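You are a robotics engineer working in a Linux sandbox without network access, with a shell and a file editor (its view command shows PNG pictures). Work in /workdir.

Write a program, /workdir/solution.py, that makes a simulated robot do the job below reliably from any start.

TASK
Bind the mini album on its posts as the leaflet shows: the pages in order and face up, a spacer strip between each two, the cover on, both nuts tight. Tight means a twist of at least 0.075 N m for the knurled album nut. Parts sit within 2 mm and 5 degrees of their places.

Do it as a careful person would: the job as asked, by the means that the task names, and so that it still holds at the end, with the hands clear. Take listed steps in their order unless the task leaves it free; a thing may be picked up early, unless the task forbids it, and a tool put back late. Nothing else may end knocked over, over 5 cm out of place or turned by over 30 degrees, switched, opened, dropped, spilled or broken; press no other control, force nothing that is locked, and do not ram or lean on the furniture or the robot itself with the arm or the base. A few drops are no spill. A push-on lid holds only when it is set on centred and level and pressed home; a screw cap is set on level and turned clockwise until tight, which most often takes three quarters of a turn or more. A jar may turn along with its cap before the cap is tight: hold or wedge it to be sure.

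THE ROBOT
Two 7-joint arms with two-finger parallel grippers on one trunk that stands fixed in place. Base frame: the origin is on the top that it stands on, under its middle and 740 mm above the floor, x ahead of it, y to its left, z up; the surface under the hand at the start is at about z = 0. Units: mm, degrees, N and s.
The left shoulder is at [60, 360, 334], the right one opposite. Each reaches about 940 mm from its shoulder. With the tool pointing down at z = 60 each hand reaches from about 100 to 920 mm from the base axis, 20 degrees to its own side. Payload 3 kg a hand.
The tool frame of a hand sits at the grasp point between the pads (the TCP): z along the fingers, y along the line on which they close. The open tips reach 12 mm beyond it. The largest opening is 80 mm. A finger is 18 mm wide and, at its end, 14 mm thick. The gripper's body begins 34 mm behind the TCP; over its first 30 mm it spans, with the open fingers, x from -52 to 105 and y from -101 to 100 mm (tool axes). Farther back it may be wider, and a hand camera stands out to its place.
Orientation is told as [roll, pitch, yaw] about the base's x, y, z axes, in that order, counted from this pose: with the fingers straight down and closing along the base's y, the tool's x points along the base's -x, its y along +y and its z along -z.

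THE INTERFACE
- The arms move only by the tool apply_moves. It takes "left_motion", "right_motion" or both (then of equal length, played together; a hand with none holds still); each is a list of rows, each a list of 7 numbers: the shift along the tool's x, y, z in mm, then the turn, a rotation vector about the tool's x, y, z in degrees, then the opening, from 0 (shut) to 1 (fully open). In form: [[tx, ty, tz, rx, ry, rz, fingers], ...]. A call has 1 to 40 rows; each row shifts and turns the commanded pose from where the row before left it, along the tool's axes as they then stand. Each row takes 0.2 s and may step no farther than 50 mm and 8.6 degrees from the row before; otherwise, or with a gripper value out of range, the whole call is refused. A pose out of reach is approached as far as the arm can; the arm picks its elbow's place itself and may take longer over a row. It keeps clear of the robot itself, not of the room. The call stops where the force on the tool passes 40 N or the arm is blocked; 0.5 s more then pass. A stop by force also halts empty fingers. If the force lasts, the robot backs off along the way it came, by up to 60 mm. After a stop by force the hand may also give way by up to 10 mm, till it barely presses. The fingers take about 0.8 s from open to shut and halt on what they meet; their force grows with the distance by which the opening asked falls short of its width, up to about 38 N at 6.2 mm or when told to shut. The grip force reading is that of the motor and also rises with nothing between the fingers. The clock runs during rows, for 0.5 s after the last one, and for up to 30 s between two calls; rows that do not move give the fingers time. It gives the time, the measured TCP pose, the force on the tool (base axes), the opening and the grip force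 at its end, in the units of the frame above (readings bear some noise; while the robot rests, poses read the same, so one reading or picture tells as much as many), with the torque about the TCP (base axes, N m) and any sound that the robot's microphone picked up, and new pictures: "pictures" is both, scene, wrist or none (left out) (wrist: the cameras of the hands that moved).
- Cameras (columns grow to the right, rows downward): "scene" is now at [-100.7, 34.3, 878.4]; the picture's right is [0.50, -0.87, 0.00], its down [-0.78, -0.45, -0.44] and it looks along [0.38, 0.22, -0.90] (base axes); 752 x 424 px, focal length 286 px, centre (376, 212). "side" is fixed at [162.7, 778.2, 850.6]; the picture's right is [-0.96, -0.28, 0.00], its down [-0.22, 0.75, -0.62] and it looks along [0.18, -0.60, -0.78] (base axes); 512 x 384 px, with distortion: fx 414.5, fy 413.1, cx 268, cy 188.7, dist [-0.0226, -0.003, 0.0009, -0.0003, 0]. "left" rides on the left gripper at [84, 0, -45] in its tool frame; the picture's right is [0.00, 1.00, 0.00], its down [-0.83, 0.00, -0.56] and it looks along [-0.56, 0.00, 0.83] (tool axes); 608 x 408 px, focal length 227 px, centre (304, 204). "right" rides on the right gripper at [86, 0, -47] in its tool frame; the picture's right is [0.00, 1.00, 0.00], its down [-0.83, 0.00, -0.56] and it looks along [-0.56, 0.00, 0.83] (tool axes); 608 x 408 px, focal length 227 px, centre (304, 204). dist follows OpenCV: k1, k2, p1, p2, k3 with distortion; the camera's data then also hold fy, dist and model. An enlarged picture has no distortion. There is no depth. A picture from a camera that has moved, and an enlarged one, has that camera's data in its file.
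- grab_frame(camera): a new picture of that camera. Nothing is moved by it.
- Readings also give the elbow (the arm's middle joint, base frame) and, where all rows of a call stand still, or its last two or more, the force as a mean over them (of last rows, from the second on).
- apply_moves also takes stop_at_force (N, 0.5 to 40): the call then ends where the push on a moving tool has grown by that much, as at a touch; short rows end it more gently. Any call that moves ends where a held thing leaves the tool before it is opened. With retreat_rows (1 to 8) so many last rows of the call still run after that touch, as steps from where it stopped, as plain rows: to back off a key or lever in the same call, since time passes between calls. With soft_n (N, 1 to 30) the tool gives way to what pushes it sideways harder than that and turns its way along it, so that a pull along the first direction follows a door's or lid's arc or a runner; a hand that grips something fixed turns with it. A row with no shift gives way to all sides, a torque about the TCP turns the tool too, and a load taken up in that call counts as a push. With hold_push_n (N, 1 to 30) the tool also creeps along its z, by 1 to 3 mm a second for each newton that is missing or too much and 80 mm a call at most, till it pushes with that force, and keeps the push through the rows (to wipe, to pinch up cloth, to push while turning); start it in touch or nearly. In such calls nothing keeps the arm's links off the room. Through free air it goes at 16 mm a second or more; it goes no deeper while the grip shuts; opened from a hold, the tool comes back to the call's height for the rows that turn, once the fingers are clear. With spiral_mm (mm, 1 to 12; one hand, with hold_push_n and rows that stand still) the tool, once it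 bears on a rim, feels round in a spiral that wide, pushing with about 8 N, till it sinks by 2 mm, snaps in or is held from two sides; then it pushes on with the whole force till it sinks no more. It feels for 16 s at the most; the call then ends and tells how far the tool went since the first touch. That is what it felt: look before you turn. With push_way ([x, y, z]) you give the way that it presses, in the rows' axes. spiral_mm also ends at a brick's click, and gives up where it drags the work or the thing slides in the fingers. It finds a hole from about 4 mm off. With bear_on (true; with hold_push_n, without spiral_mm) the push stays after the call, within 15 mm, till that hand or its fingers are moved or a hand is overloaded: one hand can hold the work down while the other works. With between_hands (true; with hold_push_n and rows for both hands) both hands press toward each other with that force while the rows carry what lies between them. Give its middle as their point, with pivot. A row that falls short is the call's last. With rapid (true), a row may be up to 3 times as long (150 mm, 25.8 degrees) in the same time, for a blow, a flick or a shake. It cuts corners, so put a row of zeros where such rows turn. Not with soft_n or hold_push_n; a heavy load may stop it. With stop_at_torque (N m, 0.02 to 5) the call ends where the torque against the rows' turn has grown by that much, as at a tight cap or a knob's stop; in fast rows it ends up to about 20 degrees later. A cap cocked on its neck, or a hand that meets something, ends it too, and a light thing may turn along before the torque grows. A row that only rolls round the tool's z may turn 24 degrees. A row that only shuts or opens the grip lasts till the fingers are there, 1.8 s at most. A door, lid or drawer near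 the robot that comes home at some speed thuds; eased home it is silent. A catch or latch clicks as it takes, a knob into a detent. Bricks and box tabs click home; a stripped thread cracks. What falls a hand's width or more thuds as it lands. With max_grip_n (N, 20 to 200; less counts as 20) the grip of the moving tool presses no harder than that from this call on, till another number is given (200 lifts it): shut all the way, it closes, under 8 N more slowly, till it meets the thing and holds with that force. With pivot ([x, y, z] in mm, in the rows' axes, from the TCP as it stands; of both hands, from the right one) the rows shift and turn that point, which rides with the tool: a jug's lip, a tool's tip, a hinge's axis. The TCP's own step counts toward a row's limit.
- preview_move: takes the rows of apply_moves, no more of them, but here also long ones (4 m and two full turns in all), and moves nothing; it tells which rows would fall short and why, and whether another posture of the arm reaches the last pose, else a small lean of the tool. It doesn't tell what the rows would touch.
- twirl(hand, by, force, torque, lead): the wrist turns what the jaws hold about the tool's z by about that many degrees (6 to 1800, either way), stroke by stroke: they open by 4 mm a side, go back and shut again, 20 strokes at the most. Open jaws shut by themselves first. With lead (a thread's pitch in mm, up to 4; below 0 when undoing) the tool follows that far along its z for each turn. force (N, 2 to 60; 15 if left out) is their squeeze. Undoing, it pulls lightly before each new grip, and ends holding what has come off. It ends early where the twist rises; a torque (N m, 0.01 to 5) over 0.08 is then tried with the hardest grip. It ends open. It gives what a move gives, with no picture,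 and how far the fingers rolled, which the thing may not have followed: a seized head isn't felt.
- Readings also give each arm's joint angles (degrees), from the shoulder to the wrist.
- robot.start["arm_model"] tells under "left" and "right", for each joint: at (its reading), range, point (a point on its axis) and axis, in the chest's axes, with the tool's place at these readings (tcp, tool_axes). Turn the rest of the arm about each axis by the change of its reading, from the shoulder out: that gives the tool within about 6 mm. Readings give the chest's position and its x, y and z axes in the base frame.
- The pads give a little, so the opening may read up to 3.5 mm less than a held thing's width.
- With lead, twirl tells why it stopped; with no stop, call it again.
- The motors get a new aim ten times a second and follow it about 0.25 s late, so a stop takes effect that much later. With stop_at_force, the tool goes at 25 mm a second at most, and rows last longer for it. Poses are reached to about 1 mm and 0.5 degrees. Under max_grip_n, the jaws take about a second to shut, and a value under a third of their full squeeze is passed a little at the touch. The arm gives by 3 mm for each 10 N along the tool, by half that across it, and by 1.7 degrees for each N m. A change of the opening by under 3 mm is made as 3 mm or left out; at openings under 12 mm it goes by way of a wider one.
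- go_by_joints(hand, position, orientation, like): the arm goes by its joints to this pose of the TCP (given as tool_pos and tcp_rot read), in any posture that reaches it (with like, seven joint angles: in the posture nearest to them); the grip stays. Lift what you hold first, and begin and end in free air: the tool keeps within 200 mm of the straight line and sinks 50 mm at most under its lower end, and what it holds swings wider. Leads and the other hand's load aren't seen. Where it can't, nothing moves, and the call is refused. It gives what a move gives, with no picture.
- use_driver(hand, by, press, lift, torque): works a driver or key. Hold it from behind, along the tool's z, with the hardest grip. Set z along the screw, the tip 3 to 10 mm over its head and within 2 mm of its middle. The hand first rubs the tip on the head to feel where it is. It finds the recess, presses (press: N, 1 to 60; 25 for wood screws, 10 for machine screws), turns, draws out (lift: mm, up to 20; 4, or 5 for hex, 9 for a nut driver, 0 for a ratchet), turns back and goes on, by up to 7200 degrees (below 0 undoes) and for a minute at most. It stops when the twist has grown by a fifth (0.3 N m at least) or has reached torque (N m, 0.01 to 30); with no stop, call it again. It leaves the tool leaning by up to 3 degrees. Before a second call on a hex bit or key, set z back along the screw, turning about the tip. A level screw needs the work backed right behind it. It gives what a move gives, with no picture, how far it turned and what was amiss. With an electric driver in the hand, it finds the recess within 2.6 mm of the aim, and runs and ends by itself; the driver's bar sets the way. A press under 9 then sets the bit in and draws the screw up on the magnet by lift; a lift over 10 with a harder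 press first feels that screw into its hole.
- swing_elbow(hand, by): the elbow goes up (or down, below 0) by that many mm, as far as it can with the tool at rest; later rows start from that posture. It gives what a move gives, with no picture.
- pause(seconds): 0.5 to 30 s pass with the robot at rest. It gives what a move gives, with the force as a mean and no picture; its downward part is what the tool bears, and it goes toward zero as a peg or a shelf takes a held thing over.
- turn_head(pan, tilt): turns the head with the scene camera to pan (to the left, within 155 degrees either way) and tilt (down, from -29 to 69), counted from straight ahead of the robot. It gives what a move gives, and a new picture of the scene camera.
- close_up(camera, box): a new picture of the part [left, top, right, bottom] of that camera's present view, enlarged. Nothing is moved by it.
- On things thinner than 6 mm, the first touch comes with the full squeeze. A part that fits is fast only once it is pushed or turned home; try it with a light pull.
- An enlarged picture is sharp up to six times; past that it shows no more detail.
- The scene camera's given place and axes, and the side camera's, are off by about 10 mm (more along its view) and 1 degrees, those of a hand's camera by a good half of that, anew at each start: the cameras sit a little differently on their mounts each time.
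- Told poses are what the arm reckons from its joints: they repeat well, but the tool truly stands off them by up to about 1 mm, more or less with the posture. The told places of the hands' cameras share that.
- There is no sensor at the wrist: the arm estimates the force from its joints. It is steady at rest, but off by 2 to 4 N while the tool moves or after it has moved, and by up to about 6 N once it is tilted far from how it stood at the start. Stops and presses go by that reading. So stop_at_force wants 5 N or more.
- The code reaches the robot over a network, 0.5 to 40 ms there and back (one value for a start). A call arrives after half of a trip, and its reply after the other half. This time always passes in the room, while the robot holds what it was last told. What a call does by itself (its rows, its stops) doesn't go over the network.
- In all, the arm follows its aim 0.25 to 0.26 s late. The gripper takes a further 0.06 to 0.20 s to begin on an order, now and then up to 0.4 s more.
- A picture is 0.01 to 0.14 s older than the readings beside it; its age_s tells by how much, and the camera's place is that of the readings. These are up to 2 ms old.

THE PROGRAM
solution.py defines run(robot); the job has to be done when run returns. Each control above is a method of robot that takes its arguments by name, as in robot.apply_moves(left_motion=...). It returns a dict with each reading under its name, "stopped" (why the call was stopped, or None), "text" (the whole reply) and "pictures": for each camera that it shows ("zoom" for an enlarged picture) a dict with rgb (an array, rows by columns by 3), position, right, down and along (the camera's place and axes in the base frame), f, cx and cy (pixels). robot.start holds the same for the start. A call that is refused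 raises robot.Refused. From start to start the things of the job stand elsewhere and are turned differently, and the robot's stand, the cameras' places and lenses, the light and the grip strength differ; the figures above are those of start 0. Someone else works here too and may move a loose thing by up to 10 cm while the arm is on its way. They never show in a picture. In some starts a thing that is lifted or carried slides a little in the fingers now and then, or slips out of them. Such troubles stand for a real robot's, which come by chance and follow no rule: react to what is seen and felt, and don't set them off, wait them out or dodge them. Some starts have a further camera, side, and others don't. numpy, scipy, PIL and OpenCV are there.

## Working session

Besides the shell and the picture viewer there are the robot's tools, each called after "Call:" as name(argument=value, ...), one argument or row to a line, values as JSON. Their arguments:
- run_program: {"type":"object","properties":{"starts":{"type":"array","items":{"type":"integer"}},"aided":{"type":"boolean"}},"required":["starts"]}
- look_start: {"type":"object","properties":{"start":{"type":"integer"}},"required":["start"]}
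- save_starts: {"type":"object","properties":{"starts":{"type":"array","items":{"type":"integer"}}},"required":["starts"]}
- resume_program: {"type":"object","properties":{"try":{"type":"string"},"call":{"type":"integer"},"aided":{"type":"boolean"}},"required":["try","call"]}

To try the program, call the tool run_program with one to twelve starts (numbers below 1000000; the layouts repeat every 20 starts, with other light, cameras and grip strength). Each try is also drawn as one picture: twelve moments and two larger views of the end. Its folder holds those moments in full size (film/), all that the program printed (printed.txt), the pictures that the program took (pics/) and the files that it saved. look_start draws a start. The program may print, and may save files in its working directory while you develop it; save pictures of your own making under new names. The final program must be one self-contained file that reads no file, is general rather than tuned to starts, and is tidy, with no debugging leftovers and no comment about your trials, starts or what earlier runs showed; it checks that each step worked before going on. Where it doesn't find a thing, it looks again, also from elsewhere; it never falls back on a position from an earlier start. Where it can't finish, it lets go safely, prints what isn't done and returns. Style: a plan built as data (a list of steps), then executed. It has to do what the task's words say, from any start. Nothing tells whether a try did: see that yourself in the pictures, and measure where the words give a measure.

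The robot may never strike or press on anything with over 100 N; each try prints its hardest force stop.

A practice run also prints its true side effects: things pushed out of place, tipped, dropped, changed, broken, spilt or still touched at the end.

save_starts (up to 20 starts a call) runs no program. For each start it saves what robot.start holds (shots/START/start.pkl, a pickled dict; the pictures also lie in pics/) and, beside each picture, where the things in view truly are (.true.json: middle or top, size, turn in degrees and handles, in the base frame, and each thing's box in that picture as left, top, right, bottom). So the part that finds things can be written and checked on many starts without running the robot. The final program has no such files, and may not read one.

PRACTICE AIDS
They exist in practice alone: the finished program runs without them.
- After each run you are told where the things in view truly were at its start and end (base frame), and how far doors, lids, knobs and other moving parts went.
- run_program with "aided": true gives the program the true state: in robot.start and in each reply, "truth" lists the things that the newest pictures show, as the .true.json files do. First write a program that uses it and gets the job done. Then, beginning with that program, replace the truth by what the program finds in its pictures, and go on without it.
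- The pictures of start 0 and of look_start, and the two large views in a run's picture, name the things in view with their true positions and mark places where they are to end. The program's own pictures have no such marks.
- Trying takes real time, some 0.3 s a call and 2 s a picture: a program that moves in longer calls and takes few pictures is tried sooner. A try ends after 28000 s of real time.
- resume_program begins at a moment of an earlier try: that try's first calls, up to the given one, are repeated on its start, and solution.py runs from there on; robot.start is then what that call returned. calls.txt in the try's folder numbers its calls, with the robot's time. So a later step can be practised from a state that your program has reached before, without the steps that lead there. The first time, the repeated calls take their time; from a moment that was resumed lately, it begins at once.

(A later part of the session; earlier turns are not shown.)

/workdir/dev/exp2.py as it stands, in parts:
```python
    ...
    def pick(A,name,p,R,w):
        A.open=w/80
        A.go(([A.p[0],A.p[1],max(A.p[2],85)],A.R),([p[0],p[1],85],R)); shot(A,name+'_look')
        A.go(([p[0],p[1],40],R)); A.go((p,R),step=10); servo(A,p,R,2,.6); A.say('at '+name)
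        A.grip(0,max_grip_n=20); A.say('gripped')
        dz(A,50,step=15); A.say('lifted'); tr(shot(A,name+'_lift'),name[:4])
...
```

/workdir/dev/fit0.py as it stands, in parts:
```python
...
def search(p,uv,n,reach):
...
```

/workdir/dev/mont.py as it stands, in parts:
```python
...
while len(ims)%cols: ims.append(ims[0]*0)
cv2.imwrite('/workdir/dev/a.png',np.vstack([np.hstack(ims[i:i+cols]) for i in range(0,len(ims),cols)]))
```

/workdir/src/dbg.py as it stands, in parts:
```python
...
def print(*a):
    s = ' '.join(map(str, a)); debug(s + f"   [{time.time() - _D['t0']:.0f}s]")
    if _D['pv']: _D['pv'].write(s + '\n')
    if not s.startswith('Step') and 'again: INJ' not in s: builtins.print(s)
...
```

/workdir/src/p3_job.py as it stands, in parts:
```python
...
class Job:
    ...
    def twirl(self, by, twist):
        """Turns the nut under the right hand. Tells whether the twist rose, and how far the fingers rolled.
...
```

```bash
cd /workdir; cp dev/final_027.py solution.py; for r in runs/051_*; do echo -n "$(basename $r) drops $(grep -c 'INJECT drop' $r/log.txt); "; done; echo
cat > dev/lastdrop.py <<'E'
import sys, re
for s in sys.argv[2:]:
    L = open(f'/workdir/runs/{sys.argv[1]}_start{s}/log.txt').read().split('\n')
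    i = max(k for k, l in enumerate(L) if 'INJECT drop' in l or 'LOST' in l)
    print('==', s); n = 0
    for l in L[i:]:
        if re.search('INJECT|LOST|fell to|close |grip overlap|pull|drawn|choice', l):
            if 'choice' in l: last = l.split('[')[0].strip()[7:]; continue
            if 'drawn' in l: d = l.split()[-1]; continue
            print(l.strip()[:95] + (f' {last} {d}' if 'overlap' in l else '')); n += 1
            if n > 7: break
E
python3 dev/lastdrop.py 051 41003 41005 41006 41007 41012 41014 41018 41019
```

```text
051_start41000 drops 11; 051_start41003 drops 7; 051_start41005 drops 4; 051_start41006 drops 6; 051_start41007 drops 8; 051_start41011 drops 6; 051_start41012 drops 5; 051_start41014 drops 2; 051_start41015 drops 13; 051_start41017 drops 5; 051_start41018 drops 7; 051_start41019 drops 4; 
== 41003
INJECT drop yellow at 197 of 228
fell to [263.7 155.0 36.9] h0.8 t7.4
close yellow [263.9 155.4 36.0] h0.8 t7.8 s 0.91
grip overlap 1.5 width 0.0 hand [263.3 184.1 48.0] h90.8 t3.1 ('right', True, (0, 28, 90)) d055
pull yellow from [239.5 155.9 24.9] h0.1 t31.2 hand [237.4 157.4 41.3] h0.4 t0.4 right
pulled hand [210.1 157.5 27.5] h0.3 t0.4 F [4.0, -0.9, 5.4]
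fell to [219.1 156.2 12.4] h-0.5 t7.8
pull yellow from [219.1 156.2 12.4] h-0.5 t7.8 hand [216.2 156.1 28.1] h0.2 t0.2 right
== 41005
INJECT drop green at 55 of 329
fell to [396.9 347.3 16.4] h0.3 t12.8
close green [396.7 346.0 15.3] h0.3 t14.0 s 0.99
grip overlap -3.5 width 68.0 hand [396.9 295.9 24.3] h90.2 t0.1 ('left', False, (0, -50, 90)) d029
close green [396.5 346.0 15.3] h0.3 t13.7 s 0.95
grip overlap -8.2 width 68.0 hand [396.3 345.4 29.1] h90.3 t0.3 ('left', False, (0, 0, 90)) d030
close green [396.8 345.9 15.8] h0.3 t14.0 s 0.98
grip overlap -7.8 width 68.0 hand [396.8 346.0 29.0] h-89.4 t0.4 ('left', False, (0, 0, -90)) d031
== 41006
INJECT drop spacer at 162 of 216
close spacer [284.7 79.0 19.6] h2.3 t0.3 s 1.00
grip overlap 5.2 width 16.0 hand [284.7 78.5 26.4] h91.9 t0.1 ('right', True, (0, 0, 90)) d070
close yellow [205.1 80.9 17.8] h-0.1 t0.4 s 0.96
grip overlap 4.3 width 52.9 hand [204.8 65.5 25.5] h89.9 t0.1 ('right', True, (0, -15, 90)) d074
close spacer [246.1 460.9 19.7] h21.8 t3.1 s 1.00
grip overlap -0.5 width 31.1 hand [230.4 501.2 29.3] h111.8 t31.0 ('left', False, (30, 43, 90)) d078
close spacer [245.9 460.6 19.9] h21.7 t3.3 s 0.91
== 41007
INJECT drop yellow at 197 of 230
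fell to [261.3 153.8 35.6] h0.3 t12.5
pull yellow from [261.3 153.8 35.6] h0.3 t12.5 hand [257.7 154.4 51.6] h-0.0 t0.1 right
pulled hand [229.3 153.7 40.6] h-0.0 t0.1 F [-1.1, -0.1, 1.7]
fell to [235.4 154.1 22.2] h-0.0 t29.5
pull yellow from [235.4 154.1 22.2] h-0.0 t29.5 hand [233.6 154.3 40.1] h0.0 t0.1 right
pulled hand [205.5 154.2 30.8] h0.0 t0.1 F [1.3, -0.6, 1.1]
fell to [225.5 154.7 12.8] h0.2 t9.2
== 41012
INJECT drop spacer at 106 of 610
fell to [372.8 441.9 11.4] h-80.4 t2.1
close spacer [372.4 442.0 10.4] h-80.4 t0.2 s 1.00
grip overlap 0.5 width 31.4 hand [422.5 450.9 21.9] h9.8 t0.2 ('left', False, (0, 50, 90)) d029
close spacer [372.2 441.5 9.7] h-80.4 t0.4 s 1.00
grip overlap -0.8 width 31.6 hand [421.5 449.6 22.5] h-170.1 t0.0 ('left', False, (0, 50, -90)) d030
close spacer [372.5 442.0 10.0] h-80.5 t0.6 s 1.00
grip overlap -7.7 width 31.6 hand [381.1 443.6 29.7] h9.3 t0.2 ('left', False, (0, 9, 90)) d031
== 41014
INJECT drop pink at 608 of 665
fell to [369.1 -16.1 20.2] h-0.6 t4.7
close pink [370.0 -16.4 19.4] h-0.7 t4.1 s 0.85
grip overlap -1.0 width 68.0 hand [370.0 -44.9 30.4] h89.1 t0.1 ('right', True, (0, -28, 90)) d018
close pink [369.9 -15.8 19.3] h-0.7 t4.3 s 0.88
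grip overlap -1.1 width 68.0 hand [369.6 -30.4 30.3] h89.5 t0.3 ('right', True, (0, -15, 90)) d019
close pink [369.9 -15.1 19.1] h-0.6 t4.4 s 0.86
grip overlap -1.6 width 68.0 hand [370.0 -14.4 30.7] h89.5 t0.2 ('right', True, (0, 0, 90)) d020
== 41018
INJECT drop yellow at 72 of 92
fell to [214.3 209.6 36.2] h0.0 t8.6
close yellow [214.2 209.7 35.6] h-0.1 t9.1 s 1.00
grip overlap 0.1 width 68.0 hand [213.9 236.8 44.9] h89.9 t3.1 ('right', True, (0, 28, 90)) d052
close yellow [214.5 209.9 35.8] h0.2 t9.1 s 0.98
grip overlap -0.3 width 67.7 hand [215.0 225.1 44.8] h90.3 t2.9 ('right', True, (0, 15, 90)) d053
close yellow [214.5 209.8 35.6] h0.1 t9.0 s 0.99
grip overlap -0.8 width 68.0 hand [215.4 209.6 44.5] h90.4 t3.0 ('right', True, (0, 0, 90)) d054
== 41019
INJECT drop pink at 32 of 274
fell to [198.1 91.4 15.9] h-3.9 t18.1
pull pink from [198.1 91.4 15.9] h-3.9 t18.1 hand [195.1 91.3 34.8] h0.1 t0.2 right
pulled hand [167.7 91.6 29.0] h-0.0 t0.2 F [1.7, 0.2, 3.1]
fell to [181.1 93.0 13.7] h-0.1 t9.7
pull pink from [181.1 93.0 13.7] h-0.1 t9.7 hand [177.7 92.9 30.4] h0.2 t0.2 right
pulled hand [149.6 93.4 25.5] h0.2 t0.2 F [0.5, -0.4, 2.8]
fell to [162.5 94.2 9.6] h-0.2 t0.2
```

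```bash
cd /workdir; cat > dev/pick.py <<'E'
"""usage: pick.py BATCH start:dnum ... -> dev/a.png (left half of each drawn picture)"""
import sys, cv2, glob, numpy as np
ims = []
for a in sys.argv[2:]:
    s, n = a.split(':'); im = cv2.imread(glob.glob(f'/workdir/runs/{sys.argv[1]}_start{s}/d{int(n):03d}*')[0])[:, :608]
    im = cv2.resize(im, (456, 306), interpolation=cv2.INTER_AREA); cv2.putText(im, a, (5, 20), 0, 0.7, (0, 255, 255), 2); ims.append(im)
while len(ims) % 3: ims.append(np.zeros_like(ims[0]))
cv2.imwrite('/workdir/dev/a.png', np.vstack([np.hstack(ims[i:i + 3]) for i in range(0, len(ims), 3)]))
E
ls runs/051_start41003 | grep "pick_" | tail -2;  ls runs/051_start41007 | grep "pick_" | tail -2; ls runs/051_start41019 | grep "pick_" | tail -2
python3 dev/pick.py 051 41003:55 41005:30 41006:78 41012:31 41014:20 41018:54 41007:$(ls runs/051_start41007 | grep "pick_" | tail -1 | cut -c2-4) 41019:$(ls runs/051_start41019 | grep "pick_" | tail -1 | cut -c2-4) 41003:$(ls runs/051_start41003 | grep "pick_" | tail -1 | cut -c2-4)
```

```text
d064_pick_yellow.jpg
d065_pick_yellow.jpg
d067_pick_yellow.jpg
d068_pick_yellow.jpg
d032_pick_pink.jpg
d033_pick_pink.jpg
```

View /workdir/dev/a.png

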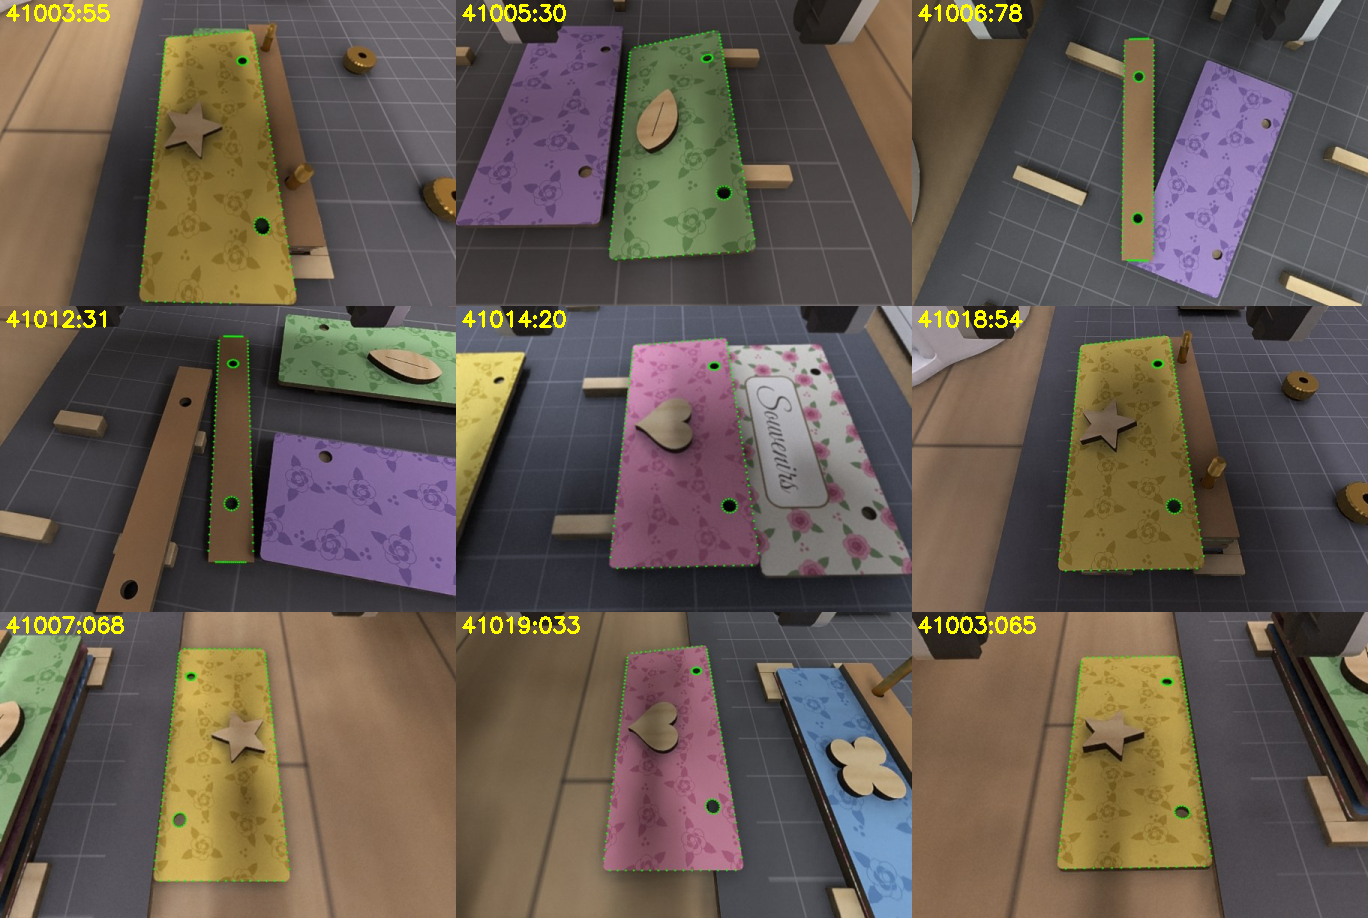

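```bash
cd /workdir; f() { grep -v "    view\|drawn\|  gap\|by joints\|choice\|look " ; }
echo == 41017; L=runs/051_start41017/log.txt; n=$(grep -n "did not find" $L | head -1 | cut -d: -f1); head -n $n $L | f | grep "INJECT\|posts\|engaged\|pull\|stopped\|short\|overlap\|Step" | tail -16 | cut -c1-130
echo == 41000; L=runs/051_start41000/log.txt; n=$(grep -n "Step 17" $L | cut -d: -f1); tail -n +$n $L | f | grep -v "held\|close" | head -22 | cut -c1-130
echo == 41006; L=runs/051_start41006/log.txt; n=$(grep -n "d078" $L | cut -d: -f1); tail -n +$((n-8)) $L | grep "choice\|overlap" | sed 's/\[[^]]*\]$//' | uniq | head -14 | cut -c1-100
python3 - <<'E'
import glob,re,numpy as np
out=[]
for f in sorted(glob.glob('/workdir/runs/0[0-4]*/log.txt')):
    L=open(f).read().split('\n'); p=None
    for i,l in enumerate(L):
        m=re.search(r'grip overlap.*hand \[([^\]]*)\]',l)
        if m: p=np.array(m.group(1).split(),float)
        m=re.search(r'LOST (\w+) at \[([^\]]*)\]',l)
        if m and p is not None and 'INJECT' not in L[i-1]:
            q=np.array(m.group(2).split(),float); out.append((round(np.linalg.norm((q-p)[:2])),m.group(1)))
print(len(out), sorted(d for d,_ in out))
E
```

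```text
== 41017
  INJECT drop blue at 132 of 259
  grip overlap 4.4 width 52.8 hand [216.8 107.0 26.8] h89.7 t4.5
  engaged [[-0.2, -39.7, 37.9], [-0.6, 40.3, 38.2]] F [-0.2, -0.9, 0.5]
    stopped right [228.9 219.9 23.4] h90.1 t0.1 w 52.8: stopped in row 14 (right hand): the force on the tool changed by as much a
  posts [248.6 219.5 11.5] h0.2 t0.0 s 0.89
Step 8: put on spacer 1   [302s]
  grip overlap 6.5 width 16.1 hand [282.9 514.7 23.3] h-0.1 t0.1
  INJECT drop spacer at 487 of 560
  grip overlap 5.5 width 15.9 hand [301.2 85.5 24.2] h80.0 t6.4
    stopped right [248.6 219.3 64.6] h89.9 t0.9 w 15.9: stopped in row 2 (right hand): the force on the tool changed by as much as
  engaged [[0.5, -39.8, 42.0], [0.7, 40.2, 42.0]] F [-1.3, -0.2, 1.0]
    stopped right [248.3 219.3 64.5] h89.9 t0.9 w 15.9: stopped in row 2 (right hand): the force on the tool changed by as much as
  engaged [[-0.2, -40.0, 42.2], [-0.1, 40.0, 42.2]] F [-0.4, -0.3, 0.9]
    stopped right [248.0 219.3 64.5] h90.4 t0.4 w 15.9: stopped in row 2 (right hand): the force on the tool changed by as much as
  engaged [[-0.0, -39.9, 42.0], [-0.6, 40.1, 42.1]] F [-0.5, -2.4, 0.6]
  Trying again: the spacer's holes did not find the posts   [433s]
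== 41000
Step 17: screw the first nut tight   [1922s]
  t 1486 1441
  grip overlap 8.1 width 18.0 hand [378.9 131.9 21.7] h90.0 t0.2
  INJECT drop nut at 85 of 107
  fell to [345.5 152.4 6.2] h-0.0 t0.4
  Trying again: INJ nut   [1948s]
    stopped right [359.6 150.8 30.2] h-179.9 t0.2 w 0.0: stopped in row 12 (right hand): the force on the tool changed by as much 
    stopped right [362.9 150.4 18.0] h-179.9 t0.2 w 0.0: stopped in row 6 (right hand): the force on the tool changed by as much a
  pull nut from [356.0 150.7 1.2] h-0.0 t0.9 hand [362.9 150.4 18.0] h-179.9 t0.2 right
  pulled hand [406.9 150.0 18.2] h-179.8 t0.0 F [-5.3, -0.2, 3.7]
  fell to [349.4 152.6 13.8] h-0.0 t0.6
  Trying again: no grip fits the nut where it lies   [2027s]
  Trying again: no grip fits the nut where it lies   [2042s]
  grip overlap 8.2 width 18.1 hand [385.4 212.4 21.7] h90.3 t0.3
    stopped right [298.4 131.6 68.8] h90.2 t0.1 w 18.1: stopped in row 2 (right hand): the force on the tool changed by as much as
  nut down [298.1 130.9 65.2] h0.0 t0.3 post [297.9 131.2  66.2]
  twirl [301.0 133.4 73.5] h89.9 t0.4 w 29.8 ', tilt: [17.2, 63.1]\nfingers rolled: 360.0\nstrokes: 4' T [0.02, 0.0, 0.08]
  nut s 0.21 0.9 -39.9 43.2 tilt 1.0 expected 41.2 stack 35.0
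  nut s 0.24 1.7 -39.7 44.0 tilt 2.3 expected 41.2 stack 35.0
  fell to [304.1 131.3 59.4] h-0.0 t0.6
  Trying again: the nut did not take the thread   [2203s]
  grip overlap 8.6 width 17.8 hand [303.8 130.4 67.2] h89.9 t0.1
== 41006
  choice ('left', False, (30, 43, 90)) 
  grip overlap -0.5 width 31.1 hand [230.4 501.2 29.3] h111.8 t31.0
  choice ('left', False, (30, 9, 90)) 
  grip overlap -2.0 width 30.9 hand [242.2 468.8 31.6] h111.8 t31.4
  choice ('left', False, (30, 0, 90)) 
  grip overlap -2.5 width 31.3 hand [245.9 460.9 31.9] h111.6 t31.2
  choice ('left', False, (30, 50, 90)) 
  grip overlap 0.7 width 31.1 hand [227.0 507.9 29.5] h112.0 t29.9
  choice ('right', False, (30, 0, -90)) 
  grip overlap -1.2 width 31.5 hand [244.0 461.8 32.2] h-68.9 t29.4
  choice ('right', False, (15, -43, -90)) 
  choice ('right', False, (30, -9, -90)) 
  grip overlap -1.4 width 30.9 hand [247.0 453.2 32.4] h-68.8 t29.0
  choice ('right', False, (15, -50, -90)) 
32 [0, 0, 0, 0, 1, 1, 1, 1, 1, 15, 24, 28, 35, 50, 50, 51, 51, 55, 72, 81, 86, 95, 100, 107, 129, 159, 165, 185, 187, 227, 349, 366]
```

```bash
cd /workdir; n=$(grep -n twirl runs/051_start41000/calls.txt | head -1 | cut -d: -f1); sed -n $((n-8)),$((n))p runs/051_start41000/calls.txt | tr '\n' ';'; cat > solution.py <<'E'
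def run(robot):
    def state(tag, r):
        t = robot.grab_frame(camera='right')['truth']
        nut = min((x for x in t if 'nut' in x['name']), key=lambda x: abs(x['centre'][0] - 298) + abs(x['centre'][1] - 131))
        print(tag, r['right_tool_pos'], r['right_tcp_rot'], 'F', r['right_force'], 'w', r['right_gripper_width'], 'nut', nut['centre'], nut.get('tilt'), nut.get('yaw'),
              [(x['centre'], x.get('tilt')) for x in t if 'cover' in x['name']], r.get('stopped'))
    state('start', robot.start)
    state('pause', robot.pause(seconds=1))
    for i in range(4):
        state('twirl', robot.twirl(hand='right', by=90, force=15, torque=0.15, lead=0.8))
E
echo $((n-1))
```

```text
1686 1589.2 s close_up;1687 1590.0 s apply_moves;1688 1590.7 s apply_moves;1689 1591.8 s pause;1690 1591.8 s close_up;1691 1592.7 s apply_moves;1692 1593.4 s apply_moves;1693 1594.5 s apply_moves;1694 1622.0 s twirl;1693
```

Call:
resume_program(
  try="051_start41000",
  call=1693,
  aided=true,
)

```text
start 41000: the program ran to its end; ended at 1650 s after 11 calls; force stops 0; side effects: none; picture: runs/052_start41000/film.png
truly, at the start (base frame, mm): blue album page middle [340.0, -20.0, 18.0], turned -90.0 degrees; spacer strip middle [335.0, 465.0, 16.0], turned 0.0 degrees; pink album page middle [255.0, 360.0, 18.0], turned -90.0 degrees; spacer strip middle [335.0, -125.0, 16.0], turned 0.0 degrees; green album page middle [425.0, 360.0, 18.0], turned -90.0 degrees; spacer strip middle [335.0, 515.0, 16.0], turned 0.0 degrees; yellow album page middle [255.0, -20.0, 18.0], turned -90.0 degrees; spacer strip middle [335.0, -175.0, 16.0], turned 0.0 degrees; purple album page middle [340.0, 360.0, 16.0], turned -90.0 degrees; rose-print album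 cover middle [425.0, -20.0, 16.0], turned -90.0 degrees; knurled album nut middle [380.0, 210.0, 12.0], turned -90.0 degrees; knurled album nut middle [380.0, 130.0, 12.0], turned -90.0 degrees; mini album leaflet middle [613.0, 295.0, 133.0], turned -89.0 degrees; keepsake lid middle [590.0, -450.0, 19.0], turned -90.0 degrees; grey craft board middle [350.0, 170.0, 7.0], turned -90.0 degrees; keepsake box middle [345.0, -450.0, 24.0], turned -90.0 degrees
truly, at the end (base frame, mm): blue album page middle [287.0, 170.0, 15.0], turned -89.0 degrees; spacer strip middle [305.0, 171.0, 30.0], turned 91.0 degrees; pink album page middle [287.0, 170.0, 22.0], turned -89.0 degrees; spacer strip middle [305.0, 171.0, 16.0], turned 91.0 degrees; green album page middle [287.0, 171.0, 29.0], turned -89.0 degrees; spacer strip middle [305.0, 171.0, 37.0], turned 91.0 degrees; yellow album page middle [287.0, 171.0, 36.0], turned -89.0 degrees; spacer strip middle [305.0, 171.0, 23.0], turned 91.0 degrees; purple album page middle [287.0, 171.0, 41.0], turned -89.0 degrees; rose-print album cover middle [287.0, 170.0, 44.0], turned -89.0 degrees; knurled album nut middle [295.0, 135.0, 54.0], turned -76.0 degrees; knurled album nut middle [351.0, 152.0, 12.0], turned -4.0 degrees; album back with posts middle [287.0, 171.0, 30.0], turned -90.0 degrees; grey craft board middle [356.0, 172.0, 7.0], turned -90.0 degrees; mini album leaflet middle [613.0, 295.0, 133.0], turned -89.0 degrees; napkin middle [549.0, 785.0, 25.0], its own corners [[579.0, 877.0, 2.0], [527.0, 819.0, 10.0], [568.0, 668.0, 0.0], [619.0, 694.0, 48.0]], 18% lying open
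start [298.6, 131.8, 69.0] [-0.1, 0.1, 90.2] F [-0.9, -0.2, 0.2] w 18.1 nut [299.0, 131.0, 59.0] 0 -90.0 [([286.0, 171.0, 44.0], 0)] stopped in row 2 (right hand): the force on the tool changed by as much as was asked; the commanded pose now lies on the row's line, as far along as the tool got
pause [298.6, 131.8, 69.0] [-0.1, 0.1, 90.2] F [-0.8, -0.2, 0.1] w 18.1 nut [299.0, 131.0, 59.0] 0 -90.0 [([286.0, 171.0, 44.0], 0)] None
twirl [298.4, 132.0, 68.9] [0.3, 0.0, 0.1] F [1.3, 2.4, 1.1] w 29.3 nut [295.0, 134.0, 55.0] 32 -171.0 [([286.0, 171.0, 44.0], 0)] None
twirl [298.4, 132.3, 68.8] [-0.1, 0.1, -30.2] F [-0.7, -0.7, 0.9] w 29.0 nut [295.0, 134.0, 55.0] 27 96.0 [([287.0, 170.0, 44.0], 0)] None
twirl [297.9, 132.6, 68.4] [-0.1, 0.1, -60.4] F [0.9, -1.2, 1.2] w 28.7 nut [296.0, 137.0, 54.0] 15 11.0 [([287.0, 170.0, 44.0], 0)] None
twirl [297.1, 133.4, 68.7] [0.1, 0.3, -30.6] F [1.3, -1.2, 1.0] w 28.8 nut [295.0, 135.0, 54.0] 15 -76.0 [([287.0, 170.0, 44.0], 0)] None
```

```bash
cd /workdir; cp dev/final_027.py solution.py; L=runs/051_start41006/log.txt; n=$(grep -n "is taken" $L | head -1 | cut -d: -f1); sed -n $((n-14)),$((n+22))p $L | grep -v "    view\|drawn\|by joints" | cut -c1-140 | head -24; echo; n=$(grep -n "INJ yellow" runs/051_start41007/pv.txt | tail -1 | cut -d: -f1); tail -n +$n runs/051_start41007/pv.txt | head -8 | cut -c1-260; sed -n '/^def posts_outline/,/^def nut_outline/p;/^def best_fit/,/^def along_ray/p' src/p1_vision.py | head -48
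```

```text
  choice ('left', False, (0, 0, 90)) [-44.4, -28.4, 0.6, 152.1, 0.4, 56.4, 1.0]
  look green [376.7 461.1 17.2] h3.3 t0.1
  choice ('left', False, (0, 0, 90)) [-42.3, -3.9, 25.7, 168.5, 6.7, 15.1, 67.0]
  close green [376.7 461.0 17.1] h3.3 t0.1 s 0.99
  grip overlap 6.3 width 53.3 hand [376.6 461.3 22.8] h93.3 t0.2
  held green s 0.97 change [0.38 0.74 0.09 0.07 0.07 0.08] at [289.3 81.7 42.2] h-0.5 t0.1
    stopped left [289.5 81.6 39.2] h89.4 t0.3 w 53.3: stopped in row 2 (left hand): the force on the tool changed by as much as was asked; t
  Trying again: the place to lay it down is taken   [753s]
  held green s 0.95 change [-0.28 -0.09  0.35 -0.1  -0.41 -0.07] at [289.8 81.3 42.9] h-0.2 t0.3
    stopped left [289.2 81.4 39.0] h89.7 t0.4 w 53.3: stopped in row 2 (left hand): the force on the tool changed by as much as was asked; t
  INJECT drop green at 353 of 430
  fell to [360.6 401.8 16.0] h0.7 t6.4
  choice ('right', True, (0, -15, 90)) [54.3, 9.3, -1.0, 114.5, 0.1, 56.1, 8.1]
  look green [359.4 401.9 16.8] h0.2 t5.9
  choice ('right', True, (0, -15, 90)) [63.2, 64.8, 8.0, 54.8, -5.9, 54.9, -21.0]
  close green [359.4 401.9 16.6] h0.2 t5.9 s 1.00
  grip overlap 5.7 width 52.9 hand [360.1 386.3 22.2] h90.3 t5.7
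  INJECT drop green at 98 of 210

  Trying again: INJ yellow
right 8 [230.3 153.9 167.6] h-0.1 t0.0 every row is in reach
right 4 [258.3 153.8 92.6] h-0.1 t0.0 every row is in reach
right 3 [269.5 153.9 159.3] h-0.0 t25.0 every row is in reach
  Trying again: no grip fits the yellow where it lies
right 3 [410.0 110.0 280.0] h45.0 t0.0 every row is in reach
right 7 [204.4 154.2 154.2] h-0.1 t0.0 every row is in reach
right 3 [232.4 154.1 79.2] h-0.1 t0.0 every row is in reach
def posts_outline(stack_height):
    """The posts above the stack. The album's frame lies between their feet, on the back."""
    def outline(eye):
        return [edge for s in (-1, 1) for edge in flanks(
            eye, np.array([0, s * HOLE_Y]), POST_RADIUS, stack_height + 1, POST_HEIGHT - 2, 16)]
    return outline


def nut_outline(eye):
def best_fit(views, outlines, poses, slack, reaches, enough=0.85):
    best = None
    for pose in poses:
        results = [fit(views, outline, pose, slack, reaches) for outline in outlines]
        best = max(([best] if best else []) + results, key=lambda result: result.support)
        if best.support >= enough:
            break
    return best


def outlines_of(name):
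    plate = KINDS[name].plate
    return [plate_outline(plate), plate_outline(plate, at_foot=True)] if plate else [nut_outline]


# --------------------------------------------------------------------- finding the parts

CELL = 2.0
MAP_X, MAP_Y = np.arange(60, 640, CELL), np.arange(-420, 780, CELL)


def tones(rgb, grey):
    """Brightness, hue and colour strength against a neutral grey."""
    red, green, blue = np.moveaxis(np.log((rgb + 4) / (grey + 4)), -1, 0)
    a, b = red - (green + blue) / 2, 0.866 * (green - blue)
    return rgb.max(-1) / grey.max(), np.degrees(np.arctan2(b, a)), np.hypot(a, b)


def ramp(value, low, high):
    return np.clip((value - low) / (high - low), 0, 1)


def stands_out(brightness, hue, strength):
    """How unlike the craft board a colour is."""
    return np.maximum(ramp(brightness, 1.35, 1.8), ramp(strength * np.minimum(brightness, 1.2), 0.16, 0.28))


def likeness(name, brightness, hue, strength):
    kind = KINDS[name]
```

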